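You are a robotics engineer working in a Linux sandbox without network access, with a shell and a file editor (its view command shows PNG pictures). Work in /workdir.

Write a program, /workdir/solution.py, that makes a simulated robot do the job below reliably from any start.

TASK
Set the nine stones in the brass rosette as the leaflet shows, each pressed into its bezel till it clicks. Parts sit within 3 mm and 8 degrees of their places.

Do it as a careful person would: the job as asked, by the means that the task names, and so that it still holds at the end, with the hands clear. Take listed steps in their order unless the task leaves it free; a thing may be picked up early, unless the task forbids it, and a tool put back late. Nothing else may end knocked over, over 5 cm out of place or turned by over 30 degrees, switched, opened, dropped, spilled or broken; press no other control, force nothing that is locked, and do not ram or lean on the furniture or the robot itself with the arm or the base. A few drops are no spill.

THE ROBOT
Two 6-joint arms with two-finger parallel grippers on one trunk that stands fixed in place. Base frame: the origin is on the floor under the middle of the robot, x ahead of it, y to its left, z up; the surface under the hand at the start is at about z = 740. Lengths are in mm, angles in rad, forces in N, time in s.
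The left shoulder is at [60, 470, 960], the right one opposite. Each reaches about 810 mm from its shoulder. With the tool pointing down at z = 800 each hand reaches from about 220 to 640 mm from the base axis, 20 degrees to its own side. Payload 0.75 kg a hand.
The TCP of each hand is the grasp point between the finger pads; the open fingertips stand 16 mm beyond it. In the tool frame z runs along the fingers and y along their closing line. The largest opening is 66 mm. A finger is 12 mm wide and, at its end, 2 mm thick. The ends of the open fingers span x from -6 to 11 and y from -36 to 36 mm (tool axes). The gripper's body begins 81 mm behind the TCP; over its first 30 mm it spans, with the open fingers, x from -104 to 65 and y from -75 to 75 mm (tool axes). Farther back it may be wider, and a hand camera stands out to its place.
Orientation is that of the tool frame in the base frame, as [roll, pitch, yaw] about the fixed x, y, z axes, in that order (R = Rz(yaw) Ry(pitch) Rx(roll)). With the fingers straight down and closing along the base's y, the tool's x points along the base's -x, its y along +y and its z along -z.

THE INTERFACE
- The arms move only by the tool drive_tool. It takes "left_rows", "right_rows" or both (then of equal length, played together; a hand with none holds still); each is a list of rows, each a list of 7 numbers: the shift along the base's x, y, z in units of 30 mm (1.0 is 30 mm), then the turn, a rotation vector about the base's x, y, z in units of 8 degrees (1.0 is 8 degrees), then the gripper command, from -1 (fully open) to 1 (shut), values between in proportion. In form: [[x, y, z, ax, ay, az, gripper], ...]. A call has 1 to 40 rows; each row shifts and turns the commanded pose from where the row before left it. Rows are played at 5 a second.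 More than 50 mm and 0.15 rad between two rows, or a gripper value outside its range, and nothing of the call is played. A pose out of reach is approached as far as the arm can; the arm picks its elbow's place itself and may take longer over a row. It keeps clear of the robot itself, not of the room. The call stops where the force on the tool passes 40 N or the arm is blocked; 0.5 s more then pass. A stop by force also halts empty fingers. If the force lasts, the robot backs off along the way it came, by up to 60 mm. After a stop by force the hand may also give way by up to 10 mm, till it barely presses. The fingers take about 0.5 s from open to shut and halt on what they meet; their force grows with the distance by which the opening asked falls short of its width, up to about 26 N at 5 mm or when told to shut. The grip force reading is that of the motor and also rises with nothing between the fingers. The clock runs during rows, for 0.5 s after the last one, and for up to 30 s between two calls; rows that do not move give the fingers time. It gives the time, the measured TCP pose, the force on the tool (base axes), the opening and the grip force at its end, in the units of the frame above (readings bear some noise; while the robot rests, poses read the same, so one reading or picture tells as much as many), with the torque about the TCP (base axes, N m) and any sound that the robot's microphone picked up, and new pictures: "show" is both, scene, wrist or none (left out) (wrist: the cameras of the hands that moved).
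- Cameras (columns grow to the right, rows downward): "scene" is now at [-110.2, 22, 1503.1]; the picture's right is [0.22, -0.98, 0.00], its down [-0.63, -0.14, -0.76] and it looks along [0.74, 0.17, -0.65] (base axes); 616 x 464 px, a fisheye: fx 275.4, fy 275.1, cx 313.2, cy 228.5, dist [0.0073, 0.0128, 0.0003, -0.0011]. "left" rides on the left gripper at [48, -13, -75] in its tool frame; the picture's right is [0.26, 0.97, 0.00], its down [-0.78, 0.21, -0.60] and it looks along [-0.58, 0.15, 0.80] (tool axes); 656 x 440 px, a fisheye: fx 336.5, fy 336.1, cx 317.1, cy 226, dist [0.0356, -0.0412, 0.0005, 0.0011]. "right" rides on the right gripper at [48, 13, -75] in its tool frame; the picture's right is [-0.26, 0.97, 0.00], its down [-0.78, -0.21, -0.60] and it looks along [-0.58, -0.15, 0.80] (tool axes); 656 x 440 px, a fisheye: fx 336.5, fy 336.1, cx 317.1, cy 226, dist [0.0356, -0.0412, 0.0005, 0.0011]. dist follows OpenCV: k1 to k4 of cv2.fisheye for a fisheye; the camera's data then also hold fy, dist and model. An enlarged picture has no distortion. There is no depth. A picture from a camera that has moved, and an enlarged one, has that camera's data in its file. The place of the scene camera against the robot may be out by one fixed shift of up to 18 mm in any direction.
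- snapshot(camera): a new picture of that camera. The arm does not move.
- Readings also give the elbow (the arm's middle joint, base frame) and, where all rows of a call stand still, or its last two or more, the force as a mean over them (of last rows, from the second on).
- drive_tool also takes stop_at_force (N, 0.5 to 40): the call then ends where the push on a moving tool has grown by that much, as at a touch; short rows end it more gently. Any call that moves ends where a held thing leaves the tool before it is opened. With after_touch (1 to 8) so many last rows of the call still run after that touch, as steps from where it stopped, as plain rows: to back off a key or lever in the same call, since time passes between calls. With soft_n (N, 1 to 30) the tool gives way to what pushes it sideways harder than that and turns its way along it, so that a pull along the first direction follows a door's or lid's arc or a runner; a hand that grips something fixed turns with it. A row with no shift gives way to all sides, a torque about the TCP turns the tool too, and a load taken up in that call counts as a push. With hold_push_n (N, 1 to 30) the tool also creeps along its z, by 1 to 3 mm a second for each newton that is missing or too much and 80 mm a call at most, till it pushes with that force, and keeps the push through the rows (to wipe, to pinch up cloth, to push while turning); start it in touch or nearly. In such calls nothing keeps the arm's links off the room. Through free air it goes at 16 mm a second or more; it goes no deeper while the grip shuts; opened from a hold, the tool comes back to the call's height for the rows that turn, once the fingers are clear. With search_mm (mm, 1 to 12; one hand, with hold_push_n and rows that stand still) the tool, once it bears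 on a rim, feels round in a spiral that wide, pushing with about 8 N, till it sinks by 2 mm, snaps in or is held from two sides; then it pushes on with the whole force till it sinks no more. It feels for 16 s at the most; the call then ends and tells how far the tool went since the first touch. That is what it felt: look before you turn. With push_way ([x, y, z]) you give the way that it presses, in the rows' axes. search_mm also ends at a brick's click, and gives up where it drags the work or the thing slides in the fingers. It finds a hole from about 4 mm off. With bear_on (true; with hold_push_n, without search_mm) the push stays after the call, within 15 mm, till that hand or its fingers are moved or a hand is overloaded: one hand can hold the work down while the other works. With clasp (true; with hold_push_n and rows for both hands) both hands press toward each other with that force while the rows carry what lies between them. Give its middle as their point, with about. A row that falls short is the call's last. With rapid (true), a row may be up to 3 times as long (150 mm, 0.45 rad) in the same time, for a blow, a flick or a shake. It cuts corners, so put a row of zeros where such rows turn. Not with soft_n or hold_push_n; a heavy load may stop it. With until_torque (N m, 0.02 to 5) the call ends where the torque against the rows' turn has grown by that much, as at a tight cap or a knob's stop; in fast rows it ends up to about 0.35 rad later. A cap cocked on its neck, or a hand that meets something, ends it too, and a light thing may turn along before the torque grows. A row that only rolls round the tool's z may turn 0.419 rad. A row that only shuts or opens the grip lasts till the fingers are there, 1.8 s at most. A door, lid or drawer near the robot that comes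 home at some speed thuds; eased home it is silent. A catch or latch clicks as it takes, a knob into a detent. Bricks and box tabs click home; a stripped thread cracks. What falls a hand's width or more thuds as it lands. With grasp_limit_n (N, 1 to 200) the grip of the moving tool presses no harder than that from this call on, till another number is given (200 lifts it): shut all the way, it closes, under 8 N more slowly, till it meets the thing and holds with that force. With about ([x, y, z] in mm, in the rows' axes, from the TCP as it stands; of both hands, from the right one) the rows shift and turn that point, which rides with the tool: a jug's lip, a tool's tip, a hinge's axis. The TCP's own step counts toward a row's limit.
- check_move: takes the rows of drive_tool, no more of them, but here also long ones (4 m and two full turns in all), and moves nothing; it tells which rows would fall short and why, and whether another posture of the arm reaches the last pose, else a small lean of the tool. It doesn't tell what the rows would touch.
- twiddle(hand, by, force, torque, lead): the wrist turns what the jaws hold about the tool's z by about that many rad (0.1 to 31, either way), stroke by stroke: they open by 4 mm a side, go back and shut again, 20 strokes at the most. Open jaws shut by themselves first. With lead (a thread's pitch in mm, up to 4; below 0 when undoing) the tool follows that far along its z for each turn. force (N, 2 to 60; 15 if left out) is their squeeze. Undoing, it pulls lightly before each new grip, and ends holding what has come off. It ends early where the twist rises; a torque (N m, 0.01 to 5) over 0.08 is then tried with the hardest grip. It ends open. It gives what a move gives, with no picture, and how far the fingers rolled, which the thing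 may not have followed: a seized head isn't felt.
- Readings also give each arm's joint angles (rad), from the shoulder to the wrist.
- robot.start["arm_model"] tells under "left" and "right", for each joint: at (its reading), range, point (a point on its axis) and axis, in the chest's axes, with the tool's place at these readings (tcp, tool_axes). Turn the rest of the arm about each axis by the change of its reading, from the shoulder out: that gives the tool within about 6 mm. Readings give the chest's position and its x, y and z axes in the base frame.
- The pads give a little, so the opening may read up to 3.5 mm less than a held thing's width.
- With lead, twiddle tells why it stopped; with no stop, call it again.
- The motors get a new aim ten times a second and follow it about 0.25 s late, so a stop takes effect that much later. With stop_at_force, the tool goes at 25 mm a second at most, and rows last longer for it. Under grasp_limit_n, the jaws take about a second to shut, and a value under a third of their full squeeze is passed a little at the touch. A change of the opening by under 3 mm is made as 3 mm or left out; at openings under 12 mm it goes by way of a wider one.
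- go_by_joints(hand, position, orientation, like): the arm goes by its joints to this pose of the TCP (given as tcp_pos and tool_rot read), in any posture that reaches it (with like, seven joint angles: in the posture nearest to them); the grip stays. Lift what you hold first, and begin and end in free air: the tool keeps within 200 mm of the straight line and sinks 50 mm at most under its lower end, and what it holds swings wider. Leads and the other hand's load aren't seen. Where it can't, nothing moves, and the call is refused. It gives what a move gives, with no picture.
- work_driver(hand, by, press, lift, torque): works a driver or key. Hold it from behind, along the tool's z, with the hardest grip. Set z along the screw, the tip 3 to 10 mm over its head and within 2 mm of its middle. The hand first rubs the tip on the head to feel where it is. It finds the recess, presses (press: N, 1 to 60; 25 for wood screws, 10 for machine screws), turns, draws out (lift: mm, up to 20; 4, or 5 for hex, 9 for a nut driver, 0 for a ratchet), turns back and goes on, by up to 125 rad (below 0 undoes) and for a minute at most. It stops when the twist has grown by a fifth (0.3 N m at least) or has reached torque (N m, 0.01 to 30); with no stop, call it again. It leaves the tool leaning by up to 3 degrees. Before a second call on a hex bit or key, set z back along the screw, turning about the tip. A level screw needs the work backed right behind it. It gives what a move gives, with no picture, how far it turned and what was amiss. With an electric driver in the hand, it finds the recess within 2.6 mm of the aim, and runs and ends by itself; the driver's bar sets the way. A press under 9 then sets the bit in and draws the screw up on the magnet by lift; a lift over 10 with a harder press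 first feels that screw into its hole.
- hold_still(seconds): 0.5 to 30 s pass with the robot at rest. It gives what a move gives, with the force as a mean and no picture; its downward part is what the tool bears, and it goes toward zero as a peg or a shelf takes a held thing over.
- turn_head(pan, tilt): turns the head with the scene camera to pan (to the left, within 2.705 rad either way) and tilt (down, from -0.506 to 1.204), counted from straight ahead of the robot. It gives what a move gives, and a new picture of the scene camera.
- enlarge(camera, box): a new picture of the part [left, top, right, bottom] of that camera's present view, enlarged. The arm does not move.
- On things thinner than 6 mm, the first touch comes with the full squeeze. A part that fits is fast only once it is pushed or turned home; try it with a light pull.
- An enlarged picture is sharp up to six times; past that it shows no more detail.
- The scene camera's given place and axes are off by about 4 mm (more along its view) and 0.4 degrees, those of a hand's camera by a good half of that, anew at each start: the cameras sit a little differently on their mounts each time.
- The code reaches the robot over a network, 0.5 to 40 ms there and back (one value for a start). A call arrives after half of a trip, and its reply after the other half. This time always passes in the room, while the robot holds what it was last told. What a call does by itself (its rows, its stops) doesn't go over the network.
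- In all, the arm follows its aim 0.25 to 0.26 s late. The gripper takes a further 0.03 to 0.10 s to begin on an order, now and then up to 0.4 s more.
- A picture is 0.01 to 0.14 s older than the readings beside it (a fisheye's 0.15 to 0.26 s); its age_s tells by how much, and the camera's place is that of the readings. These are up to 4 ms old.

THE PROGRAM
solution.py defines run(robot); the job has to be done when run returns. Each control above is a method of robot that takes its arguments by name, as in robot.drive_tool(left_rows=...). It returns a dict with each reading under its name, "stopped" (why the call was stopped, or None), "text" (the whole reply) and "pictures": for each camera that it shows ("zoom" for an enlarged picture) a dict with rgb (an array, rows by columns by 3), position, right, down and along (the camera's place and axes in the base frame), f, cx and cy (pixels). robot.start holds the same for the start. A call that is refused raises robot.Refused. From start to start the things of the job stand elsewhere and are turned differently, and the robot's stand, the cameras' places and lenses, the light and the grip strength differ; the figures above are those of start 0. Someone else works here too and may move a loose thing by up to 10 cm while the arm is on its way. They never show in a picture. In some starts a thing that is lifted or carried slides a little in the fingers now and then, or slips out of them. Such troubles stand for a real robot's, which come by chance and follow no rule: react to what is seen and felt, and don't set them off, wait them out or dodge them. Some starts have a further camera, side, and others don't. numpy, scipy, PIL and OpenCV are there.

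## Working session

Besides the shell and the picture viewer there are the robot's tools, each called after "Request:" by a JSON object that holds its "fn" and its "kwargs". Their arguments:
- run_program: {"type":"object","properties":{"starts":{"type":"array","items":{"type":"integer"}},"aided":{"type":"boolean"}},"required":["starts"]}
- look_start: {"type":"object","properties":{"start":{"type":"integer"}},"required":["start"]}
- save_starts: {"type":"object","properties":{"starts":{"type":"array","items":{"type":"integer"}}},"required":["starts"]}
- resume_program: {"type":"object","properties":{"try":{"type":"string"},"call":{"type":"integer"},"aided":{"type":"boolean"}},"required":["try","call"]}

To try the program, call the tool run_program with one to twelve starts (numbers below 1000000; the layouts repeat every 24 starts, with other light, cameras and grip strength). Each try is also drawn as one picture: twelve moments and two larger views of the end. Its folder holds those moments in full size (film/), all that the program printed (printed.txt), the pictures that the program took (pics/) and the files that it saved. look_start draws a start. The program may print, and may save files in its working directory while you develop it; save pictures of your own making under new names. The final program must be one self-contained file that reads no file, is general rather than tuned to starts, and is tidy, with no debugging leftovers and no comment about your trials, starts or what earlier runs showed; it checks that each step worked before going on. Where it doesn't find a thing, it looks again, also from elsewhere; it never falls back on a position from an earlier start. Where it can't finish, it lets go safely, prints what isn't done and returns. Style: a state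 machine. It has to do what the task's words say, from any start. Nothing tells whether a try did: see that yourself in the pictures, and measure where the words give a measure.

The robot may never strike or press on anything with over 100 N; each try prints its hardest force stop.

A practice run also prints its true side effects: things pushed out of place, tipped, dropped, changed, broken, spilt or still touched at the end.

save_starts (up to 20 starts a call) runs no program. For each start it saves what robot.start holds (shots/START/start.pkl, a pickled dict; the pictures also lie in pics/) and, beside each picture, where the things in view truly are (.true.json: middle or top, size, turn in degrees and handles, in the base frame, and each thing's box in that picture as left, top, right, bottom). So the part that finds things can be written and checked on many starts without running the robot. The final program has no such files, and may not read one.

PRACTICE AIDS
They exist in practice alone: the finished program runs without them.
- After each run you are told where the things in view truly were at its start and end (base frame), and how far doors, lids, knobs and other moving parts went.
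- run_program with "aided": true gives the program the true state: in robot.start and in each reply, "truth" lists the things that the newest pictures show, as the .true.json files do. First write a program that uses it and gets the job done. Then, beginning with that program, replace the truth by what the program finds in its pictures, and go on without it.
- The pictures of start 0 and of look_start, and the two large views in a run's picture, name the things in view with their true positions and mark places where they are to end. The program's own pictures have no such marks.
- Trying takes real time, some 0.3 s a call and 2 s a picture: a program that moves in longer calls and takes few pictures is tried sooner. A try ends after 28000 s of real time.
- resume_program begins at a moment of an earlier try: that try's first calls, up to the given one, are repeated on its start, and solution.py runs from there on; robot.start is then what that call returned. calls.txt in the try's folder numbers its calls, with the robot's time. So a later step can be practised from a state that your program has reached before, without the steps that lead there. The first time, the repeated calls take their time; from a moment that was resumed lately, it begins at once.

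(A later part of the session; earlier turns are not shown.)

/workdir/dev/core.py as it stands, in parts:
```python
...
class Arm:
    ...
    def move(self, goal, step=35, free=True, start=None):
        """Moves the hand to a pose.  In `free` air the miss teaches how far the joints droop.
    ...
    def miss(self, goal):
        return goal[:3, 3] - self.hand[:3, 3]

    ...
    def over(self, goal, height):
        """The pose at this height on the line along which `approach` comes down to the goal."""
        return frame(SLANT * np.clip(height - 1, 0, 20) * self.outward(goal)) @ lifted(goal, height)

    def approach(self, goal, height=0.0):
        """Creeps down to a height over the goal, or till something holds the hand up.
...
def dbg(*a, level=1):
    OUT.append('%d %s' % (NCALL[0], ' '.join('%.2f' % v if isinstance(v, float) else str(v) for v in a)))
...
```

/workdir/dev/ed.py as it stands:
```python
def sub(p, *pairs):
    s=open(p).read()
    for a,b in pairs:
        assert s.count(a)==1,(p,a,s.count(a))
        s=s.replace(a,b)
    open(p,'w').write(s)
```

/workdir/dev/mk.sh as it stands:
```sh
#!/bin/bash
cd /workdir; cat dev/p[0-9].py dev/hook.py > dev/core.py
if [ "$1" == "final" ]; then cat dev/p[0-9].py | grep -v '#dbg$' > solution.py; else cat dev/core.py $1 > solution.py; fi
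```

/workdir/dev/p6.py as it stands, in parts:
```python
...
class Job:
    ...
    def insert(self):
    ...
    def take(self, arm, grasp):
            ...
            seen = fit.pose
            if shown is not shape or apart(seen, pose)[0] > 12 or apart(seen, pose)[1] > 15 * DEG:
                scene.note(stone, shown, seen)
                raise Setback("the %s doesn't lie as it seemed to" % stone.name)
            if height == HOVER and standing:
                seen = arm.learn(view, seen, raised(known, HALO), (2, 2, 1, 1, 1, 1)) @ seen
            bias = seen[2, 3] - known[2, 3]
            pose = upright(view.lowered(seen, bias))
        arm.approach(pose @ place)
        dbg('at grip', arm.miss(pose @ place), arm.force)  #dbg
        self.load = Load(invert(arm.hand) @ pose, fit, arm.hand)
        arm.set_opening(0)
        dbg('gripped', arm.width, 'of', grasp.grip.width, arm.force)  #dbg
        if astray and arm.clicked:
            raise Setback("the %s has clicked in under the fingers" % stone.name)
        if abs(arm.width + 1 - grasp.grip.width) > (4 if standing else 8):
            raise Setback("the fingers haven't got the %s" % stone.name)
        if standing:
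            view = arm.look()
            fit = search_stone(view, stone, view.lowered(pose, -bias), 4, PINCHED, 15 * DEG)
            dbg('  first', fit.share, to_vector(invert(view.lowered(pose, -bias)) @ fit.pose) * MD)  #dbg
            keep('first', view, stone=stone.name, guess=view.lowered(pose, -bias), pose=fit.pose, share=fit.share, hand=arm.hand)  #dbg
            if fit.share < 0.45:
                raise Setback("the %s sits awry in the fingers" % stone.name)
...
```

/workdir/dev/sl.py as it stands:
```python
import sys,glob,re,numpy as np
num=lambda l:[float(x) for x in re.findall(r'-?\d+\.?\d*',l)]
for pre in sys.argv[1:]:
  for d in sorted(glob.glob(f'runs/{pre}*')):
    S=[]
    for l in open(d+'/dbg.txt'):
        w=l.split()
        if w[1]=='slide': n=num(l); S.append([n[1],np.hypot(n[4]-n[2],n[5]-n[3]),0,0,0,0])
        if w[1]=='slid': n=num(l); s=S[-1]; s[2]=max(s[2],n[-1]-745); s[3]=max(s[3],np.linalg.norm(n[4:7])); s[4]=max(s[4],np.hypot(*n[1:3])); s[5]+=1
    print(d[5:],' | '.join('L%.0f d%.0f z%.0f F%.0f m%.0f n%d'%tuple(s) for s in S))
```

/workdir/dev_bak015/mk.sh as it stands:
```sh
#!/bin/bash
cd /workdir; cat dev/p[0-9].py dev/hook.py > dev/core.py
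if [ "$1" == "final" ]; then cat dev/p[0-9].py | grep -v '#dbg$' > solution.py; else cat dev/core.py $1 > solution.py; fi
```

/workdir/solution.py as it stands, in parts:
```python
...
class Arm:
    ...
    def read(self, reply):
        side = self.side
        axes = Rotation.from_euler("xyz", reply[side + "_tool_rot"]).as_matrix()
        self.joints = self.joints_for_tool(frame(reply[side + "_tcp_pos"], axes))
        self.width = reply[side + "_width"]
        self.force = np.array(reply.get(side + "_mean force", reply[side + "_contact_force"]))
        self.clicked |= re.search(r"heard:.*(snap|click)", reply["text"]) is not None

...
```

```bash
cd /workdir && dev/mk.sh && python3 -c "import ast;ast.parse(open('solution.py').read())" && cat dev/hook.py | head -60; cat dev/stats.py | head -60
```

```text
import pickle, time, traceback
np.set_printoptions(precision=2, suppress=True, linewidth=200)
MD = np.array([1, 1, 1, 1 / DEG, 1 / DEG, 1 / DEG])
LOG, TRACE, KEEP, NCALL = [], [], [], [0]
OUT = []
def dbg(*a, level=1):
    OUT.append('%d %s' % (NCALL[0], ' '.join('%.2f' % v if isinstance(v, float) else str(v) for v in a)))
def trace(arm):
    TRACE.append(dict(call=NCALL[0], side=arm.side, aim=arm.aim.copy(), q=arm.joints.copy(), goal=getattr(arm, 'goal', None), heading=arm.heading.copy(), force=arm.force, width=arm.width, opening=arm.opening, errors=arm.errors.copy()))
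def keep(kind, view, **kw):
    KEEP.append(dict(kind=kind, call=getattr(view, 'call', NCALL[0]), camera=view.camera.copy(), **kw))
class Rec:
    def __init__(s, robot): s._r = robot; s.start = robot.start; s.Refused = robot.Refused; LOG.append(('start', {}, s._strip(robot.start)))
    def _strip(s, r): return {k: ({c: {a: b for a, b in p.items() if a != 'rgb'} for c, p in v.items()} if k == 'pictures' else v) for k, v in r.items()}
    def __getattr__(s, name):
        def f(**kw):
            r = getattr(s._r, name)(**kw); NCALL[0] += 1; LOG.append((name, kw, s._strip(r)))
            extra = [l for l in r.get('text', '').split('\n') if l and not l.startswith(('clock', 'left_', 'right_', 'chest', 'head', 'left joints', 'right joints', 'truth'))]
            if extra and name != 'enlarge': dbg('TEXT', str(extra)[:300])
            return r
        return f
_main = globals().get('run')
def run(robot):
    t0 = time.process_time()
    try: (globals().get('experiment') or _main)(Rec(robot))
    except Exception: print(traceback.format_exc()[-900:]); dbg(traceback.format_exc())
    finally:
        dbg('cpu', time.process_time() - t0)
        pickle.dump(dict(log=LOG, trace=TRACE, keep=KEEP), open('log.pkl', 'wb')); open('dbg.txt', 'w').write('\n'.join(OUT) + '\n')
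import sys,glob,re,collections,numpy as np
np.set_printoptions(precision=2,suppress=True,linewidth=160)
S=collections.defaultdict(list)
num=lambda l:[float(x) for x in re.findall(r'-?\d+\.?\d*',l)]
for pre in sys.argv[1:]:
  for d in sorted(glob.glob(f'runs/{pre}*')):
    L=open(d+'/dbg.txt').read().split('\n'); st=collections.Counter(); tag=d[5:]; cur=''; off=0; pf=[]
    for l in L:
        w=l.split()
        if len(w)<2: continue
        at=f'{tag}:{w[0]}'
        if w[1]=='==':
            st[w[2]]+=1; cur=' '.join(w[3:])
            if off: S['offsets/insert'].append((off,at)); off=0
            if pf: S['click force'].append((pf[0],at)); pf=[]
        if w[1]=='OFFSET': off+=1
        if w[1]=='press' and l.endswith('True'): pf.append(float(w[2]))
        if w[1]=='press': S['press Fz'].append((num(l)[7],at))
        if w[1] in('stone','first','held','rosette','follow'): S[w[1]].append((float(w[2]),at))
        if w[1]=='fingers': S['fingers'].append((float(w[3]),at))
        if w[1]=='scene' : S['scene '+('rosette' if w[2]=='rosette' else 'stone')].append((num(l)[1],at))
        if w[1]=='touch': S['touch'].append((num(l)[3],at))
        if w[1]=='at': S['grip miss'].append((np.linalg.norm(num(l)[1:3]),at)); S['grip dz'].append((num(l)[3],at))
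        if w[1]=='down': S['down dz'].append((num(l)[3],at))
        if w[1]=='gripped' and 'of' in w: S['width-'].append((float(w[2])-float(w[4]),at))
        if w[1]=='cpu': cpu=w[2]
    print(tag,dict(st),'cpu',cpu)
for k,v in S.items():
    v.sort(); a=np.array([x for x,_ in v]); print('%-15s n=%d'%(k,len(a)),np.percentile(a,[0,1,5,50,95,99,100]),v[0][1],v[-1][1])
```

Request:
{"fn": "run_program", "kwargs": {"starts": [81,82,83,84,85,86,87,88,89]}}

```text
start 81: the program ran to its end; ended at 938 s after 892 calls; force stops 0; side effects: none; picture: runs/041_start81/film.png
truly, at the start (base frame, mm): turquoise drop stone middle [488.0, 131.0, 748.0], turned -154.0 degrees; carnelian square stone middle [589.0, -287.0, 749.0], turned -111.0 degrees; lapis oval stone middle [283.0, -176.0, 749.0], turned -21.0 degrees; citrine triangle stone middle [252.0, 27.0, 749.0], turned 82.0 degrees; jade oblong stone middle [350.0, 36.0, 749.0], turned -54.0 degrees; rose quartz marquise stone middle [367.0, -117.0, 749.0], turned -3.0 degrees; onyx hexagon stone middle [543.0, 263.0, 749.0], turned 87.0 degrees; amethyst trapeze stone middle [348.0, -283.0, 748.0], turned 130.0 degrees; glass eye cabochon middle [675.0, 184.0, 749.0], turned -9.0 degrees; brass rosette middle [520.0, -60.0, 745.0], turned -90.0 degrees
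truly, at the end (base frame, mm): turquoise drop stone middle [579.0, -59.0, 754.0], turned -89.0 degrees; carnelian square stone middle [558.0, -106.0, 754.0], turned -90.0 degrees; lapis oval stone middle [511.0, -126.0, 754.0], turned 91.0 degrees; citrine triangle stone middle [465.0, -109.0, 754.0], turned 151.0 degrees; jade oblong stone middle [444.0, -61.0, 754.0], turned -90.0 degrees; rose quartz marquise stone middle [463.0, -14.0, 754.0], turned -89.0 degrees; onyx hexagon stone middle [509.0, 6.0, 754.0], turned 31.0 degrees; amethyst trapeze stone middle [558.0, -11.0, 754.0], turned -90.0 degrees; glass eye cabochon middle [510.0, -60.0, 754.0], turned -64.0 degrees
Setback: the turquoise drop isn't where it was
All nine stones have clicked in.
The rosette lies 0 mm from where it lay at first.

start 82: the program ran to its end; ended at 897 s after 825 calls; force stops 0; side effects: none; picture: runs/041_start82/film.png
truly, at the start (base frame, mm): turquoise drop stone middle [349.0, -40.0, 748.0], turned -120.0 degrees; carnelian square stone middle [611.0, -141.0, 749.0], turned -23.0 degrees; lapis oval stone middle [397.0, -176.0, 749.0], turned 121.0 degrees; citrine triangle stone middle [625.0, 306.0, 749.0], turned -120.0 degrees; jade oblong stone middle [676.0, 166.0, 749.0], turned -133.0 degrees; rose quartz marquise stone middle [330.0, 60.0, 749.0], turned 33.0 degrees; onyx hexagon stone middle [356.0, 128.0, 749.0], turned 98.0 degrees; amethyst trapeze stone middle [502.0, -189.0, 748.0], turned -45.0 degrees; glass eye cabochon middle [456.0, 292.0, 749.0], turned -8.0 degrees; brass rosette middle [520.0, 40.0, 745.0], turned -90.0 degrees
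truly, at the end (base frame, mm): turquoise drop stone middle [579.0, 39.0, 754.0], turned -90.0 degrees; carnelian square stone middle [558.0, -8.0, 754.0], turned 90.0 degrees; lapis oval stone middle [511.0, -27.0, 754.0], turned 89.0 degrees; citrine triangle stone middle [465.0, -9.0, 754.0], turned 150.0 degrees; jade oblong stone middle [445.0, 39.0, 754.0], turned 89.0 degrees; rose quartz marquise stone middle [465.0, 86.0, 754.0], turned 91.0 degrees; onyx hexagon stone middle [511.0, 105.0, 754.0], turned 31.0 degrees; amethyst trapeze stone middle [559.0, 87.0, 754.0], turned -90.0 degrees; glass eye cabochon middle [511.0, 39.0, 754.0], turned -33.0 degrees
All nine stones have clicked in.
The rosette lies 1 mm from where it lay at first.

start 83: the program ran to its end; ended at 992 s after 916 calls; force stops 0; side effects: none; picture: runs/041_start83/film.png
truly, at the start (base frame, mm): turquoise drop stone middle [414.0, 275.0, 748.0], turned -147.0 degrees; carnelian square stone middle [367.0, -126.0, 749.0], turned -158.0 degrees; lapis oval stone middle [291.0, 6.0, 749.0], turned -160.0 degrees; citrine triangle stone middle [414.0, 345.0, 749.0], turned 11.0 degrees; jade oblong stone middle [500.0, -105.0, 749.0], turned 159.0 degrees; rose quartz marquise stone middle [573.0, -219.0, 749.0], turned 32.0 degrees; onyx hexagon stone middle [342.0, 82.0, 749.0], turned -62.0 degrees; amethyst trapeze stone middle [477.0, 200.0, 748.0], turned -82.0 degrees; glass eye cabochon middle [586.0, 240.0, 749.0], turned 116.0 degrees; brass rosette middle [520.0, 40.0, 745.0], turned -90.0 degrees
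truly, at the end (base frame, mm): turquoise drop stone middle [577.0, 41.0, 754.0], turned -90.0 degrees; carnelian square stone middle [556.0, -6.0, 754.0], turned 180.0 degrees; lapis oval stone middle [509.0, -25.0, 754.0], turned 90.0 degrees; citrine triangle stone middle [460.0, -5.0, 754.0], turned 30.0 degrees; jade oblong stone middle [443.0, 41.0, 754.0], turned -91.0 degrees; rose quartz marquise stone middle [463.0, 88.0, 754.0], turned 90.0 degrees; onyx hexagon stone middle [510.0, 107.0, 754.0], turned -150.0 degrees; amethyst trapeze stone middle [558.0, 89.0, 754.0], turned -90.0 degrees; glass eye cabochon middle [509.0, 41.0, 754.0], turned 72.0 degrees
Setback: the onyx hexagon isn't where it was
Setback: the left arm was stopped: stopped in row 5 (left hand): the held thing left the tool; the commanded pose is now the measured one
Setback: the carnelian square has slid in the fingers
All nine stones have clicked in.
The rosette lies 1 mm from where it lay at first.

start 84: the program ran to its end; ended at 1070 s after 1004 calls; force stops 0; side effects: none; picture: runs/041_start84/film.png
truly, at the start (base frame, mm): carnelian square stone middle [459.0, -269.0, 749.0], turned 69.0 degrees; lapis oval stone middle [337.0, -152.0, 749.0], turned 80.0 degrees; jade oblong stone middle [369.0, 102.0, 749.0], turned 108.0 degrees; rose quartz marquise stone middle [505.0, -201.0, 749.0], turned -166.0 degrees; onyx hexagon stone middle [511.0, 203.0, 749.0], turned -127.0 degrees; amethyst trapeze stone middle [537.0, -311.0, 748.0], turned 33.0 degrees; glass eye cabochon middle [502.0, 318.0, 749.0], turned 85.0 degrees; brass rosette middle [520.0, -60.0, 745.0], turned -90.0 degrees
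truly, at the end (base frame, mm): turquoise drop stone middle [579.0, -61.0, 754.0], turned -89.0 degrees; carnelian square stone middle [558.0, -108.0, 754.0], turned 91.0 degrees; lapis oval stone middle [511.0, -128.0, 754.0], turned -89.0 degrees; citrine triangle stone middle [463.0, -109.0, 754.0], turned 31.0 degrees; jade oblong stone middle [444.0, -63.0, 754.0], turned 91.0 degrees; rose quartz marquise stone middle [463.0, -16.0, 754.0], turned -89.0 degrees; onyx hexagon stone middle [509.0, 4.0, 754.0], turned -149.0 degrees; amethyst trapeze stone middle [558.0, -13.0, 754.0], turned -89.0 degrees; glass eye cabochon middle [510.0, -62.0, 754.0], turned 28.0 degrees
Setback: the jade oblong has slid in the fingers
Setback: the carnelian square has slid in the fingers
All nine stones have clicked in.
The rosette lies 1 mm from where it lay at first.

start 85: the program ran to its end; ended at 843 s after 802 calls; force stops 0; side effects: none; picture: runs/041_start85/film.png
truly, at the start (base frame, mm): turquoise drop stone middle [559.0, 162.0, 748.0], turned -148.0 degrees; carnelian square stone middle [435.0, -317.0, 749.0], turned 22.0 degrees; lapis oval stone middle [405.0, -251.0, 749.0], turned -102.0 degrees; citrine triangle stone middle [416.0, 65.0, 749.0], turned 90.0 degrees; jade oblong stone middle [290.0, -8.0, 749.0], turned 71.0 degrees; rose quartz marquise stone middle [279.0, -237.0, 749.0], turned 23.0 degrees; onyx hexagon stone middle [371.0, 197.0, 749.0], turned -155.0 degrees; amethyst trapeze stone middle [521.0, -312.0, 748.0], turned 110.0 degrees; glass eye cabochon middle [546.0, 102.0, 749.0], turned 24.0 degrees; brass rosette middle [520.0, -110.0, 745.0], turned -90.0 degrees
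truly, at the end (base frame, mm): turquoise drop stone middle [579.0, -110.0, 754.0], turned -89.0 degrees; carnelian square stone middle [558.0, -157.0, 754.0], turned 1.0 degrees; lapis oval stone middle [511.0, -177.0, 754.0], turned -88.0 degrees; citrine triangle stone middle [463.0, -158.0, 754.0], turned 31.0 degrees; jade oblong stone middle [445.0, -112.0, 754.0], turned 91.0 degrees; rose quartz marquise stone middle [464.0, -65.0, 754.0], turned 91.0 degrees; onyx hexagon stone middle [510.0, -45.0, 754.0], turned -149.0 degrees; amethyst trapeze stone middle [558.0, -62.0, 754.0], turned -89.0 degrees; glass eye cabochon middle [511.0, -111.0, 754.0], turned -15.0 degrees
Setback: the jade oblong isn't where it was
All nine stones have clicked in.
The rosette lies 1 mm from where it lay at first.

start 86: the program ran to its end; ended at 939 s after 882 calls; force stops 0; side effects: none; picture: runs/041_start86/film.png
truly, at the start (base frame, mm): turquoise drop stone middle [418.0, 226.0, 748.0], turned -15.0 degrees; carnelian square stone middle [553.0, -241.0, 749.0], turned 30.0 degrees; lapis oval stone middle [371.0, -176.0, 749.0], turned 97.0 degrees; citrine triangle stone middle [669.0, 75.0, 749.0], turned -133.0 degrees; jade oblong stone middle [479.0, 153.0, 749.0], turned -41.0 degrees; rose quartz marquise stone middle [493.0, -235.0, 749.0], turned -109.0 degrees; onyx hexagon stone middle [432.0, 74.0, 749.0], turned 125.0 degrees; amethyst trapeze stone middle [378.0, -295.0, 748.0], turned -101.0 degrees; glass eye cabochon middle [588.0, 210.0, 749.0], turned 90.0 degrees; brass rosette middle [520.0, -60.0, 745.0], turned -90.0 degrees
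truly, at the end (base frame, mm): turquoise drop stone middle [578.0, -60.0, 754.0], turned -91.0 degrees; carnelian square stone middle [556.0, -107.0, 754.0], turned 90.0 degrees; lapis oval stone middle [509.0, -126.0, 754.0], turned 90.0 degrees; citrine triangle stone middle [463.0, -109.0, 754.0], turned 150.0 degrees; jade oblong stone middle [443.0, -60.0, 754.0], turned -90.0 degrees; rose quartz marquise stone middle [463.0, -14.0, 754.0], turned -90.0 degrees; onyx hexagon stone middle [509.0, 6.0, 754.0], turned 90.0 degrees; amethyst trapeze stone middle [557.0, -12.0, 754.0], turned -90.0 degrees; glass eye cabochon middle [509.0, -60.0, 754.0], turned 46.0 degrees
All nine stones have clicked in.
The rosette lies 1 mm from where it lay at first.

start 87: the program ran to its end; ended at 1105 s after 1074 calls; force stops 0; side effects: none; picture: runs/041_start87/film.png
truly, at the start (base frame, mm): turquoise drop stone middle [372.0, -204.0, 748.0], turned -36.0 degrees; carnelian square stone middle [620.0, -367.0, 749.0], turned -52.0 degrees; lapis oval stone middle [523.0, -415.0, 749.0], turned 109.0 degrees; citrine triangle stone middle [441.0, 188.0, 749.0], turned 115.0 degrees; jade oblong stone middle [543.0, 195.0, 749.0], turned 129.0 degrees; rose quartz marquise stone middle [573.0, -215.0, 749.0], turned 131.0 degrees; onyx hexagon stone middle [482.0, 101.0, 749.0], turned -16.0 degrees; amethyst trapeze stone middle [444.0, -276.0, 748.0], turned 173.0 degrees; glass eye cabochon middle [600.0, 281.0, 749.0], turned 117.0 degrees; brass rosette middle [520.0, -60.0, 745.0], turned -90.0 degrees
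truly, at the end (base frame, mm): turquoise drop stone middle [578.0, -59.0, 754.0], turned -90.0 degrees; carnelian square stone middle [556.0, -106.0, 754.0], turned -89.0 degrees; lapis oval stone middle [510.0, -125.0, 754.0], turned -88.0 degrees; citrine triangle stone middle [461.0, -106.0, 754.0], turned 31.0 degrees; jade oblong stone middle [443.0, -60.0, 754.0], turned 91.0 degrees; rose quartz marquise stone middle [462.0, -13.0, 754.0], turned -89.0 degrees; onyx hexagon stone middle [509.0, 7.0, 754.0], turned -29.0 degrees; amethyst trapeze stone middle [557.0, -11.0, 754.0], turned -89.0 degrees; glass eye cabochon middle [509.0, -59.0, 754.0], turned 72.0 degrees
Setback: the carnelian square doesn't go into its bezel
Setback: the amethyst trapeze has slid in the fingers
All nine stones have clicked in.
The rosette lies 1 mm from where it lay at first.

start 88: the program ran to its end; ended at 1069 s after 1020 calls; force stops 0; side effects: none; picture: runs/041_start88/film.png
truly, at the start (base frame, mm): turquoise drop stone middle [358.0, 7.0, 748.0], turned -37.0 degrees; carnelian square stone middle [494.0, -324.0, 749.0], turned -146.0 degrees; lapis oval stone middle [570.0, -193.0, 749.0], turned -153.0 degrees; citrine triangle stone middle [542.0, 214.0, 749.0], turned 10.0 degrees; jade oblong stone middle [522.0, 88.0, 749.0], turned 80.0 degrees; rose quartz marquise stone middle [667.0, -262.0, 749.0], turned -176.0 degrees; onyx hexagon stone middle [371.0, -52.0, 749.0], turned 137.0 degrees; glass eye cabochon middle [486.0, 158.0, 749.0], turned 153.0 degrees; brass rosette middle [520.0, -60.0, 745.0], turned -90.0 degrees
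truly, at the end (base frame, mm): turquoise drop stone middle [579.0, -60.0, 754.0], turned -90.0 degrees; carnelian square stone middle [557.0, -107.0, 754.0], turned -180.0 degrees; lapis oval stone middle [511.0, -127.0, 754.0], turned -90.0 degrees; citrine triangle stone middle [462.0, -107.0, 754.0], turned 30.0 degrees; jade oblong stone middle [444.0, -61.0, 754.0], turned 91.0 degrees; rose quartz marquise stone middle [463.0, -14.0, 754.0], turned -89.0 degrees; onyx hexagon stone middle [510.0, 5.0, 754.0], turned 150.0 degrees; amethyst trapeze stone middle [558.0, -12.0, 754.0], turned -90.0 degrees; glass eye cabochon middle [510.0, -61.0, 754.0], turned 116.0 degrees
Setback: the turquoise drop has slid in the fingers
Setback: the turquoise drop doesn't go into its bezel
Setback: the lapis oval has slid in the fingers
Setback: the carnelian square has slid in the fingers
All nine stones have clicked in.
The rosette lies 1 mm from where it lay at first.

start 89: the program ran to its end; ended at 1089 s after 993 calls; force stops 0; side effects: none; picture: runs/041_start89/film.png
truly, at the start (base frame, mm): turquoise drop stone middle [439.0, 233.0, 748.0], turned -154.0 degrees; carnelian square stone middle [576.0, -234.0, 749.0], turned 141.0 degrees; lapis oval stone middle [643.0, -219.0, 749.0], turned -128.0 degrees; citrine triangle stone middle [411.0, 167.0, 749.0], turned 89.0 degrees; jade oblong stone middle [529.0, 247.0, 749.0], turned -34.0 degrees; rose quartz marquise stone middle [587.0, 147.0, 749.0], turned 80.0 degrees; onyx hexagon stone middle [357.0, 295.0, 749.0], turned 8.0 degrees; amethyst trapeze stone middle [522.0, -177.0, 748.0], turned 72.0 degrees; glass eye cabochon middle [332.0, 24.0, 749.0], turned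 -120.0 degrees; brass rosette middle [520.0, -10.0, 745.0], turned -90.0 degrees
truly, at the end (base frame, mm): turquoise drop stone middle [579.0, -11.0, 754.0], turned -90.0 degrees; carnelian square stone middle [557.0, -58.0, 754.0], turned 180.0 degrees; lapis oval stone middle [510.0, -76.0, 754.0], turned -91.0 degrees; citrine triangle stone middle [462.0, -56.0, 754.0], turned 29.0 degrees; jade oblong stone middle [445.0, -10.0, 754.0], turned -91.0 degrees; rose quartz marquise stone middle [464.0, 37.0, 754.0], turned 90.0 degrees; onyx hexagon stone middle [511.0, 56.0, 754.0], turned -30.0 degrees; amethyst trapeze stone middle [559.0, 37.0, 754.0], turned -90.0 degrees; glass eye cabochon middle [511.0, -10.0, 754.0], turned -154.0 degrees
Setback: the glass eye has slid in the fingers
Setback: the jade oblong isn't where it was
Setback: the jade oblong has slid in the fingers
All nine stones have clicked in.
The rosette lies 1 mm from where it lay at first.
```

```bash
cd /workdir && rm -rf dev_bak041 && mkdir dev_bak041 && cp dev/p[0-9].py dev_bak041/ && python3 dev/stats.py 041 | cut -c1-220; python3 dev/sl.py 041 | cut -c1-200 | tail -40
```

```text
041_start81 {'SURVEY': 22, 'DECIDE': 22, 'CALIBRATE': 2, 'SLIDE': 6, 'SHIFT': 4, 'PICK': 9, 'INSERT': 9, 'PRESS': 9, 'RECOVER': 1, 'FINISH': 1} cpu 62.74
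041_start82 {'SURVEY': 20, 'DECIDE': 20, 'CALIBRATE': 2, 'SHIFT': 5, 'SLIDE': 3, 'PICK': 9, 'INSERT': 9, 'PRESS': 9, 'FINISH': 1} cpu 55.71
041_start83 {'SURVEY': 24, 'DECIDE': 24, 'CALIBRATE': 2, 'SHIFT': 5, 'RECOVER': 3, 'SLIDE': 5, 'PICK': 11, 'INSERT': 10, 'PRESS': 9, 'FINISH': 1} cpu 67.91
041_start84 {'SURVEY': 25, 'DECIDE': 25, 'CALIBRATE': 2, 'SHIFT': 6, 'SLIDE': 5, 'PICK': 11, 'INSERT': 11, 'PRESS': 9, 'RECOVER': 2, 'FINISH': 1} cpu 72.35
041_start85 {'SURVEY': 20, 'DECIDE': 20, 'CALIBRATE': 2, 'SLIDE': 3, 'SHIFT': 4, 'PICK': 10, 'INSERT': 9, 'PRESS': 9, 'RECOVER': 1, 'FINISH': 1} cpu 56.20
041_start86 {'SURVEY': 22, 'DECIDE': 22, 'CALIBRATE': 2, 'SHIFT': 7, 'SLIDE': 3, 'PICK': 9, 'INSERT': 9, 'PRESS': 9, 'FINISH': 1} cpu 62.57
041_start87 {'SURVEY': 24, 'DECIDE': 24, 'CALIBRATE': 2, 'SLIDE': 6, 'SHIFT': 4, 'PICK': 11, 'INSERT': 11, 'PRESS': 9, 'RECOVER': 2, 'FINISH': 1} cpu 71.66
041_start88 {'SURVEY': 24, 'DECIDE': 24, 'CALIBRATE': 2, 'SLIDE': 4, 'SHIFT': 4, 'PICK': 13, 'INSERT': 12, 'PRESS': 9, 'RECOVER': 4, 'FINISH': 1} cpu 71.76
041_start89 {'SURVEY': 27, 'DECIDE': 27, 'CALIBRATE': 2, 'SLIDE': 6, 'PICK': 11, 'INSERT': 11, 'RECOVER': 3, 'PRESS': 9, 'SHIFT': 7, 'FINISH': 1} cpu 79.75
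scene rosette   n=32 [0.96 0.96 0.97 0.98 0.99 0.99 0.99] 041_start83:916 041_start89:923
scene stone     n=143 [0.38 0.46 0.74 0.9  1.   1.   1.  ] 041_start88:6 041_start89:9
fingers         n=18 [0.77 0.77 0.77 0.98 1.   1.   1.  ] 041_start82:29 041_start87:16
rosette         n=480 [0.58 0.64 0.68 0.83 0.95 0.97 0.98] 041_start89:671 041_start84:36
grip miss       n=177 [0.01 0.07 0.17 0.58 1.36 1.67 2.09] 041_start87:922 041_start87:349
grip dz         n=177 [-0.86 -0.68 -0.39  0.11  1.19  2.36  3.17] 041_start83:862 041_start88:515
follow          n=198 [0.83 0.85 0.88 0.95 0.97 0.98 0.98] 041_start89:60 041_start87:931
stone           n=276 [0.   0.   0.72 0.85 1.   1.   1.  ] 041_start81:227 041_start89:634
width-          n=136 [-1.8  -1.7  -1.6  -1.3  -1.04 -0.9  -0.9 ] 041_start86:659 041_start89:703
first           n=136 [0.6  0.63 0.69 0.84 0.97 0.99 0.99] 041_start87:203 041_start83:143
down dz         n=54 [-3.51 -2.99 -2.1  -0.24  1.28  1.62  1.8 ] 041_start87:736 041_start85:686
held            n=280 [0.27 0.54 0.65 0.82 0.97 0.98 0.99] 041_start87:729 041_start88:124
offsets/insert  n=83 [2.   2.   2.   2.   3.   7.18 8.  ] 041_start81:144 041_start87:629
touch           n=81 [-1.87 -1.84 -1.67 -1.1  -0.51 -0.06  0.3 ] 041_start86:176 041_start87:812
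press Fz        n=203 [11.29 11.87 12.78 17.43 23.98 29.35 31.17] 041_start86:701 041_start84:189
click force     n=81 [12. 12. 12. 12. 22. 22. 22.] 041_start81:319 041_start87:158
041_start81 L8 d147 z2 F12 m12 n6 | L8 d148 z1 F9 m16 n3 | L8 d73 z1 F11 m19 n4 | L8 d3 z1 F14 m21 n9 | L8 d4 z0 F18 m25 n9 | L8 d2 z1 F13 m7 n5
041_start82 L14 d133 z2 F11 m4 n6 | L14 d134 z2 F12 m9 n4 | L14 d20 z2 F12 m7 n3
041_start83 L14 d141 z2 F13 m14 n3 | L0 d60 z1 F10 m14 n5 | L14 d143 z2 F9 m8 n2 | L14 d91 z2 F12 m12 n3 | L14 d11 z2 F14 m16 n9
041_start84 L8 d133 z1 F13 m9 n6 | L8 d131 z1 F12 m13 n3 | L8 d53 z1 F14 m27 n9 | L8 d4 z1 F15 m20 n9 | L8 d15 z1 F12 m20 n3
041_start85 L0 d111 z0 F12 m16 n5 | L0 d114 z1 F10 m18 n3 | L0 d40 z1 F12 m17 n3
041_start86 L8 d110 z2 F12 m8 n5 | L8 d111 z2 F11 m8 n2 | L8 d61 z1 F13 m8 n3
041_start87 L8 d133 z2 F12 m15 n7 | L8 d137 z1 F11 m18 n4 | L8 d30 z2 F13 m23 n7 | L8 d4 z2 F12 m24 n7 | L8 d2 z1 F13 m5 n5 | L8 d2 z2 F14 m11 n10
041_start88 L8 d146 z1 F13 m10 n5 | L8 d144 z1 F12 m13 n4 | L8 d31 z2 F13 m23 n6 | L8 d8 z2 F11 m19 n5
041_start89 L20 d149 z3 F12 m2 n3 | L0 d61 z1 F10 m8 n4 | L20 d150 z3 F9 m5 n2 | L20 d97 z2 F10 m6 n2 | L20 d44 z2 F13 m5 n2 | L20 d4 z3 F12 m5 n3
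```

```bash
cd /workdir && for s in 87 88; do echo "--- $s"; n=$(grep -n "doesn't go into" runs/041_start$s/dbg.txt | cut -d: -f1); head -n $n runs/041_start$s/dbg.txt | grep -v creep | grep -v TEXT | tail -42 | cut -c1-170; done
```

```text
--- 87
533 == SURVEY rose quartz marquise
537 scene rosette 0.98 [373.15 -90.11 740.05  -0.     0.     0.63]
537 == DECIDE rose quartz marquise
537 == PICK carnelian square
537 take right risk 0.04 width 22.00 q [0.16 1.02 0.9  0.05 1.2  0.27]
539   fallen [0.78]
539   stone 0.78 248 [-1.13  0.47  0.82  0.02  0.01  0.54] 0
539 learn right before [-1.13  0.47 -0.28  0.02  0.01  0.54] after [-0.98  0.47 -0.27  0.02  0.    0.54]
541   stone 0.78 251 [-0.11  0.34  1.29 -0.01  0.02 -0.02] 0
550 at grip [0.99 0.66 2.52] [2.6 0.  1. ]
551 gripped 20.80 of 22.00 [4.05 0.55 5.58]
552   first 0.78 [ 0.4  -1.38 -0.39 -0.03  0.02 -0.01]
554   held 0.81 [ 0.01 -0.01 -0.01 -0.03  0.03  0.23] 20.80
554 == INSERT carnelian square
556   held 0.81 [-0.07  0.05  0.01 -0.04  0.02  0.04] 20.80
556   rosette 0.83 129 [ 0.21 -0.13 -0.1   0.02  0.04  0.01]
556 learn right before [ 0.21 -0.13 -0.1   0.02  0.04  0.01] after [ 0.19 -0.12 -0.08  0.02  0.05  0.01]
565   held 0.84 [-0.02  0.04  0.01 -0.05  0.04  0.06] 20.80
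565   rosette 0.81 114 [ 0.24 -0.03 -0.21 -0.   -0.01  0.01]
569 OFFSET [-0.56 -0.41  5.94 -0.18 -0.4  -0.01] overhang 0.69 [1.  0.3 1.6]
572 BLIND [ 0.05  0.77  2.73 -0.17 -0.52  0.  ] overhang 0.77 [-0.4 -0.6  8. ]
574   rosette 0.74 98 [-0.16  0.44 -0.12  0.01 -0.01 -0.2 ]
574 OFFSET [ 0.09  0.34  2.85 -0.17 -0.51  0.21] overhang 0.37 [-0.67 -0.88  7.79]
582   held 0.87 [ 0.   -0.02  0.01 -0.05  0.03 -0.22] 20.80
582   rosette 0.78 110 [-0.57 -0.64  0.19  0.01  0.   -0.29]
585 OFFSET [-0.8  -0.27  6.56  0.05 -0.28  0.33] overhang 0.85 [0.5 0.2 0.9]
590 BLIND [ 0.15  0.06  2.74 -0.04 -0.58  0.3 ] overhang 0.20 [-1.1 -1.9  6.1]
592   rosette 0.73 95 [ 0.18 -0.06 -0.14  0.01 -0.01  0.02]
592 OFFSET [ 0.05  0.22  2.88 -0.04 -0.56  0.27] overhang 0.27 [-1.07 -2.1   6.78]
601   held 0.82 [-0.01 -0.04  0.01 -0.05  0.03  0.13] 20.80
601   rosette 0.81 118 [-0.91 -0.4   0.16  0.02  0.01 -0.34]
604 OFFSET [-0.32 -0.41  6.18  0.09 -0.01  0.54] overhang 0.53 [ 0.7 -0.5  1.7]
609 BLIND [ 0.56 -0.43  2.76 -0.01 -0.31  0.45] overhang 0.71 [-0.1 -0.4 10.3]
611   rosette 0.76 96 [ 0.25 -0.02 -0.11  0.01 -0.01 -0.09]
611 OFFSET [ 0.51 -0.24  2.87 -0.01 -0.29  0.55] overhang 0.60 [-0.21 -1.21  9.11]
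620   held 0.84 [-0.01  0.05  0.01 -0.06  0.03 -0.04] 20.80
620   rosette 0.82 115 [-0.07 -0.32  0.22  0.    0.01 -0.03]
624 OFFSET [-0.61 -0.26  5.37  0.17 -0.79  0.12] overhang 0.63 [1.2 1.2 1.2]
627 BLIND [-0.36 -0.01  2.87  0.13 -0.91  0.02] overhang 0.36 [-1.3 -1.2  7.8]
629   rosette 0.79 96 [-0.18 -0.08 -0.11  0.01 -0.   -0.08]
629 OFFSET [-0.08 -0.08  2.99  0.12 -0.91  0.1 ] overhang 0.12 [-1.43 -1.49  7.79]
629 SETBACK the carnelian square doesn't go into its bezel
--- 88
264 == RECOVER turquoise drop
273 down [-0.66 -1.21  0.05] [-1.7 -2.5  9.2]
277 == SURVEY turquoise drop
279   fallen [0.94 0.65 0.59]
279 scene turquoise drop 0.94 [361.18  10.21 739.97  -0.38  -0.03  53.2 ]
279 == DECIDE turquoise drop
279 == PICK turquoise drop
279 take right risk 0.04 width 21.81 q [0.99 1.03 0.89 0.04 1.27 0.35]
281   fallen [0.99 0.48 0.46]
281   stone 0.99 187 [-0.24  1.35  2.41  0.06 -0.    0.51] 0
281 learn right before [-0.24  1.35  1.31  0.06 -0.    0.51] after [-0.21  1.28  1.2   0.05 -0.01  0.5 ]
283   stone 0.99 187 [-0.55  0.46  0.32  0.06 -0.04  0.2 ] 0
291 at grip [1.04 0.44 2.31] [-3.5 -5.6  0.4]
292 gripped 20.30 of 21.81 [1.34 2.5  1.12]
293   first 0.93 [-0.17  0.79  1.86 -0.   -0.01 -0.14]
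295   held 0.80 [-0.06 -0.05 -0.01 -0.02  0.   -1.45] 20.30
295 == INSERT turquoise drop
297   held 0.93 [ 0.01  0.08 -0.02 -0.01 -0.    1.92] 20.30
297   rosette 0.83 242 [-0.01 -0.52 -1.09 -0.08 -0.01  0.16]
297 learn right before [-0.01 -0.52 -1.09 -0.08 -0.01  0.16] after [-0.02 -0.26 -0.85 -0.08  0.03  0.14]
306   held 0.90 [-0.03  0.   -0.01 -0.   -0.   -0.07] 20.30
306   rosette 0.70 180 [ 0.03 -0.14  0.12 -0.05 -0.02  0.11]
310 OFFSET [-1.17 -0.11  5.37  0.37 -0.54  0.04] overhang 1.17 [0.4 0.1 1.8]
319   held 0.92 [ 0.   -0.02 -0.   -0.01 -0.   -0.05] 20.30
319   rosette 0.77 203 [-0.02  0.28 -0.13 -0.06 -0.02 -0.19]
323 OFFSET [-0.48  0.05  5.59  0.09  0.04  0.16] overhang 0.48 [-0.4  0.4  0.6]
326 BLIND [ 0.35  0.6   3.61  0.2  -0.17  0.45] overhang 0.81 [-2.3 -0.4  6.1]
328   rosette 0.72 175 [-0.04 -0.03 -0.16 -0.04  0.    0.07]
328 OFFSET [ 0.39  0.54  3.77  0.23 -0.17  0.38] overhang 0.76 [-2.2  -1.18  6.04]
338   held 0.90 [ 0.03  0.01 -0.   -0.   -0.   -0.09] 20.30
338   rosette 0.73 193 [-0.25 -0.25  0.04  0.   -0.01 -0.01]
341 OFFSET [ 0.1  -0.24  6.07  0.85 -1.04 -0.14] overhang 0.30 [0.5 0.5 1.5]
344 BLIND [ 0.32 -0.1   3.99  0.88 -1.17 -0.07] overhang 0.32 [-2.  -0.6  6.2]
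346   rosette 0.70 168 [ 0.2  -0.01 -0.02 -0.04  0.   -0.01]
346 OFFSET [ 0.12 -0.09  4.01  0.92 -1.17 -0.06] overhang 0.16 [-1.44 -1.05  6.25]
355   held 0.90 [-0.01  0.01 -0.   -0.   -0.    0.01] 20.30
355   rosette 0.76 201 [ 0.01  0.35 -0.06 -0.01 -0.01 -0.07]
358 OFFSET [-0.09  0.09  6.51 -0.03 -0.25  0.28] overhang 0.13 [1.7 1.3 1.6]
361 BLIND [ 0.22  0.24  3.83  0.09 -0.4   0.46] overhang 0.44 [-1.8  0.3  5.6]
363   rosette 0.72 175 [-0.16 -0.27  0.03 -0.    0.01  0.05]
363 OFFSET [ 0.38  0.56  3.81  0.1  -0.41  0.41] overhang 0.78 [-1.18 -0.8   5.63]
363 SETBACK the turquoise drop doesn't go into its bezel
```

```bash
cd /workdir && grep -E "^(54[1-9]|550) " runs/041_start87/dbg.txt | grep -v TEXT | cut -c1-150; grep -E "^(28[4-9]|29[01]) " runs/041_start88/dbg.txt | grep -v TEXT| cut -c1-150;  grep -E "^(50[7-9]|51[0-9]|5[2-6][0-9]) " runs/041_start88/dbg.txt | grep -v TEXT| cut -c1-150 | head -50
python3 - <<'E'
import glob,re
num=lambda l:[float(x) for x in re.findall(r'-?\d+\.?\d*',l)]
rows=[]
for d in sorted(glob.glob('runs/035*')+glob.glob('runs/040*')+glob.glob('runs/041*')):
    st=None;dz=None;off=None
    for l in open(d+'/dbg.txt'):
        w=l.split()
        if len(w)<3: continue
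        if w[1]=='==':
            if st=='INSERT' and off is not None: rows.append((dz,off,w[2],' '.join(w[3:]),d[5:],w[0]))
            st=w[2]; off=None
        if w[1]=='at' and st=='PICK': dz=num(l)[3]
        if w[1]=='OFFSET': off=num(l)[3]
rows.sort()
for r in rows[-25:]: print(r)
import numpy as np
a=np.array([r[:2] for r in rows if r[2]=='PRESS']);print(len(a),np.percentile(a[:,1],[0,5,50,95,99,100]))
E
```

```text
541   stone 0.78 251 [-0.11  0.34  1.29 -0.01  0.02 -0.02] 0
542    creep 19.1 way [-0.91  0.63 -3.5 ] off [ 3.35 -0.14] F [2.7 0.2 1.7]
543    creep 16.0 way [-0.39  0.13 -3.5 ] off [3.61 0.64] F [2.  0.1 1.8]
544    creep 12.2 way [-1.17 -0.57 -3.5 ] off [2.01 0.84] F [ 1.3 -0.2  2.4]
545    creep 8.6 way [-0.41 -0.75 -3.5 ] off [0.82 0.75] F [2.9 0.6 2.2]
546    creep 4.7 way [ 0.   -0.67 -2.85] off [-0.03  0.88] F [-0.4 -0.4  1.9]
547    creep 3.5 way [ 0.   -0.8  -1.57] off [0.52 0.59] F [-0.6  0.1  1.1]
548    creep 1.6 way [-0.29 -0.53 -1.5 ] off [0.51 0.83] F [0.9 0.5 1.8]
549    creep 1.7 way [-0.46 -0.75 -1.5 ] off [ 1.02 -0.41] F [3.1 0.8 1.6]
550    creep -2.5 way [-0.83  0.37 -1.5 ] off [-1.09 -0.48] F [2.6 0.  1. ]
550 at grip [0.99 0.66 2.52] [2.6 0.  1. ]
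284    creep 14.0 way [-1.24  1.07 -3.5 ] off [ 2.59 -0.23] F [2.6 4.1 0. ]
285    creep 11.8 way [-0.62  0.21 -3.5 ] off [ 2.2  -0.13] F [1.5 2.1 1.3]
286    creep 9.5 way [-0.66  0.12 -3.5 ] off [1.01 0.58] F [-2.5 -2.7  1.3]
287    creep 5.5 way [-0.   -0.52 -3.18] off [-0.43  0.55] F [-2.9 -3.4  1.3]
288    creep 4.0 way [-0.   -0.49 -1.83] off [-0.37  0.23] F [-1.9 -4.   1.8]
289    creep 2.0 way [ 0.   -0.21 -1.5 ] off [-0.28  0.66] F [-1.8 -4.7  2.1]
290    creep 0.6 way [-0.  -0.6 -1.5] off [-0.43  0.7 ] F [-2.9 -3.9  1.3]
291    creep -2.3 way [ 0.  -0.6 -0.6] off [-0.93  0.65] F [-3.5 -5.6  0.4]
291 at grip [1.04 0.44 2.31] [-3.5 -5.6  0.4]
507    creep 11.4 way [-0.84  0.38 -3.5 ] off [ 2.11 -0.3 ] F [3.8 1.7 0.8]
508    creep 6.9 way [-0.66  0.27 -3.5 ] off [ 1.02 -0.16] F [2.9 1.9 0.4]
509    creep 6.1 way [-0.27  0.15 -2.3 ] off [1.39 0.69] F [3.4 0.8 0.5]
510    creep 3.9 way [-0.7  -0.62 -2.04] off [0.58 0.89] F [1.7 0.7 0.6]
511    creep 2.5 way [-0.27 -0.8  -1.5 ] off [0.26 0.95] F [2.3 1.  0.2]
512    creep 1.9 way [-0.23 -0.86 -1.5 ] off [0.38 0.98] F [0.9 0.8 0.9]
513    creep 1.2 way [-0.34 -0.88 -1.5 ] off [ 0.55 -0.04] F [3.4 1.9 2.2]
514    creep 0.6 way [-0.49  0.03 -1.23] off [ 1.05 -0.01] F [2.2 0.5 1.5]
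515    creep -3.2 way [-0.35  0.01 -0.64] off [-1.33 -0.05] F [3.1 2.4 0.3]
515 at grip [1.14 0.68 3.17] [3.1 2.4 0.3]
516 gripped 18.40 of 19.92 [2.65 1.73 2.9 ]
517   first 0.86 [ 0.23 -0.01  1.06  0.01 -0.01  0.52]
519   held 0.77 [-0.02 -0.2  -0.    0.   -0.   -2.3 ] 18.40
519 == INSERT lapis oval
521   held 0.93 [-0.05  0.03  0.01  0.   -0.01 -0.5 ] 18.40
521   rosette 0.87 279 [-1.   -0.85 -0.23  0.19  0.05  0.43]
521 learn right before [-1.   -0.85 -0.23  0.19  0.05  0.43] after [-0.68 -0.66 -0.14  0.21  0.04  0.4 ]
524    creep 17.2 way [-1.93  0.66 -3.5 ] off [ 7.58 -0.89] F [0.1 1.5 1.2]
525    creep 13.6 way [-1.93  0.8  -3.5 ] off [ 6.32 -0.65] F [0.9 0.7 1. ]
526    creep 10.3 way [-1.93  0.58 -3.5 ] off [ 4.3  -0.47] F [-0.4 -0.2  1.2]
527    creep 6.9 way [-1.84  0.42 -3.34] off [ 2.37 -0.33] F [1.  0.3 1. ]
529   held 0.73 [-0.77  0.3  -0.01  0.01 -0.   -2.26] 18.20
529 SETBACK the lapis oval has slid in the fingers
529 == RECOVER lapis oval
533    creep 13.7 way [-0.   -0.69 -3.5 ] off [0.25 0.81] F [-6.6 -3.4  1.3]
534    creep 10.8 way [ 0.   -0.73 -3.5 ] off [1.03 0.67] F [-4.9 -2.4  0.2]
535    creep 6.3 way [-0.  -0.6 -3.5] off [0.43 0.74] F [-8.3 -4.1  2.1]
536    creep 6.2 way [-0.   -0.66 -2.09] off [1.55 0.61] F [-4.5 -2.3  3.8]
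537    creep 6.2 way [-0.83 -0.55 -2.06] off [2.06 0.6 ] F [-0.4 -0.4  6.3]
537 down [-1.52 -1.52 -1.2 ] [-0.4 -0.4  6.3]
541 == SURVEY lapis oval
543   fallen [0.97 0.67 0.69]
543 scene lapis oval 0.97 [ 576.4  -188.65  739.94   -0.15    0.37   18.24]
543 == DECIDE lapis oval
543 == PICK lapis oval
543 take right risk 0.04 width 19.92 q [0.48 1.17 0.6  0.04 1.41 0.27]
545   fallen [0.98 0.54 0.56]
545   stone 0.98 177 [ 0.15  0.85 -1.    0.03 -0.01  3.06] 0
545 learn right before [ 0.15  0.85 -2.1   0.03 -0.01  3.06] after [ 0.1   0.8  -1.96  0.04 -0.02  3.06]
547   stone 0.97 175 [-0.33  0.1  -0.56 -0.02  0.    0.74] 0
548    creep 17.5 way [-0.89  0.57 -3.5 ] off [ 3.49 -0.69] F [1.9 1.  1.6]
549    creep 14.0 way [-0.8   0.62 -3.5 ] off [2.95 0.87] F [ 2.2  1.2 -0.2]
550    creep 8.7 way [-0.94 -0.79 -3.5 ] off [0.89 0.8 ] F [1.9 1.2 1.1]
551    creep 7.1 way [-0.   -0.72 -2.9 ] off [1.19 1.1 ] F [-1.  -0.4  0.9]
552    creep 5.9 way [-0.4  -0.99 -2.37] off [2.09 0.77] F [1.6 1.1 1.7]
553    creep 0.3 way [-1.09 -0.69 -1.98] off [-0.81  0.3 ] F [2.6 1.5 1.7]
553 at grip [ 0.85  0.12 -0.3 ] [2.6 1.5 1.7]
554 gripped 18.60 of 19.92 [2.68 1.72 1.77]
555   first 0.88 [-0.33  0.13  0.51  0.01 -0.01  1.19]
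557   held 0.83 [-0.1  -0.07 -0.02  0.01 -0.   -1.38] 18.40
(1.03, 0.24, 'PRESS', 'lapis oval', '040_start80', '517')
(1.03, 1.73, 'PRESS', 'citrine triangle', '041_start87', '890')
(1.04, 0.94, 'PRESS', 'rose quartz marquise', '041_start82', '510')
(1.04, 1.34, 'PRESS', 'carnelian square', '040_start77', '605')
(1.06, 1.6, 'PRESS', 'carnelian square', '040_start65', '648')
(1.09, 1.16, 'PRESS', 'onyx hexagon', '041_start89', '482')
(1.1, 2.53, 'PRESS', 'onyx hexagon', '040_start78', '433')
(1.11, 1.81, 'PRESS', 'citrine triangle', '041_start83', '803')
(1.13, 1.16, 'PRESS', 'turquoise drop', '041_start88', '421')
(1.18, 1.32, 'PRESS', 'jade oblong', '041_start88', '226')
(1.2, 0.5, 'PRESS', 'rose quartz marquise', '041_start86', '565')
(1.28, 2.18, 'PRESS', 'glass eye', '035_start59', '140')
(1.34, 1.29, 'PRESS', 'citrine triangle', '041_start84', '859')
(1.36, 0.98, 'PRESS', 'turquoise drop', '035_start60', '367')
(1.44, 1.9, 'PRESS', 'jade oblong', '041_start83', '280')
(1.44, 2.5, 'PRESS', 'glass eye', '040_start73', '170')
(1.51, 1.09, 'PRESS', 'turquoise drop', '041_start89', '393')
(1.6, 0.82, 'PRESS', 'onyx hexagon', '035_start60', '502')
(1.75, 0.11, 'PRESS', 'onyx hexagon', '040_start75', '548')
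(1.81, 2.03, 'PRESS', 'jade oblong', '035_start57', '211')
(1.81, 2.37, 'PRESS', 'turquoise drop', '035_start40', '310')
(1.83, 1.47, 'PRESS', 'onyx hexagon', '040_start76', '490')
(1.9, 1.46, 'PRESS', 'lapis oval', '040_start64', '421')
(2.31, 3.81, 'RECOVER', 'turquoise drop', '041_start88', '363')
(2.52, 2.99, 'RECOVER', 'carnelian square', '041_start87', '629')
255 [-1.85    0.24    1.19    2.07    2.2836  2.53  ]
```

```bash
cd /workdir && python3 - <<'E'
import sys; sys.path.insert(0,'dev')
from ed import sub
sub('dev/p6.py',("""        arm.approach(pose @ place)
        dbg('at grip', arm.miss(pose @ place), arm.force)  #dbg
""","""        arm.approach(pose @ place)
        if arm.miss(pose @ place)[2] > 1.3:     # fingertips this low would come to stand on the bezel's rim
            dbg('again', arm.miss(pose @ place))  #dbg
            arm.move(arm.over(pose @ place, 35))
            arm.move(arm.over(pose @ place, 22))
            arm.approach(pose @ place)
        dbg('at grip', arm.miss(pose @ place), arm.force)  #dbg
"""))
E
dev/mk.sh
```

```text
(no output)
```

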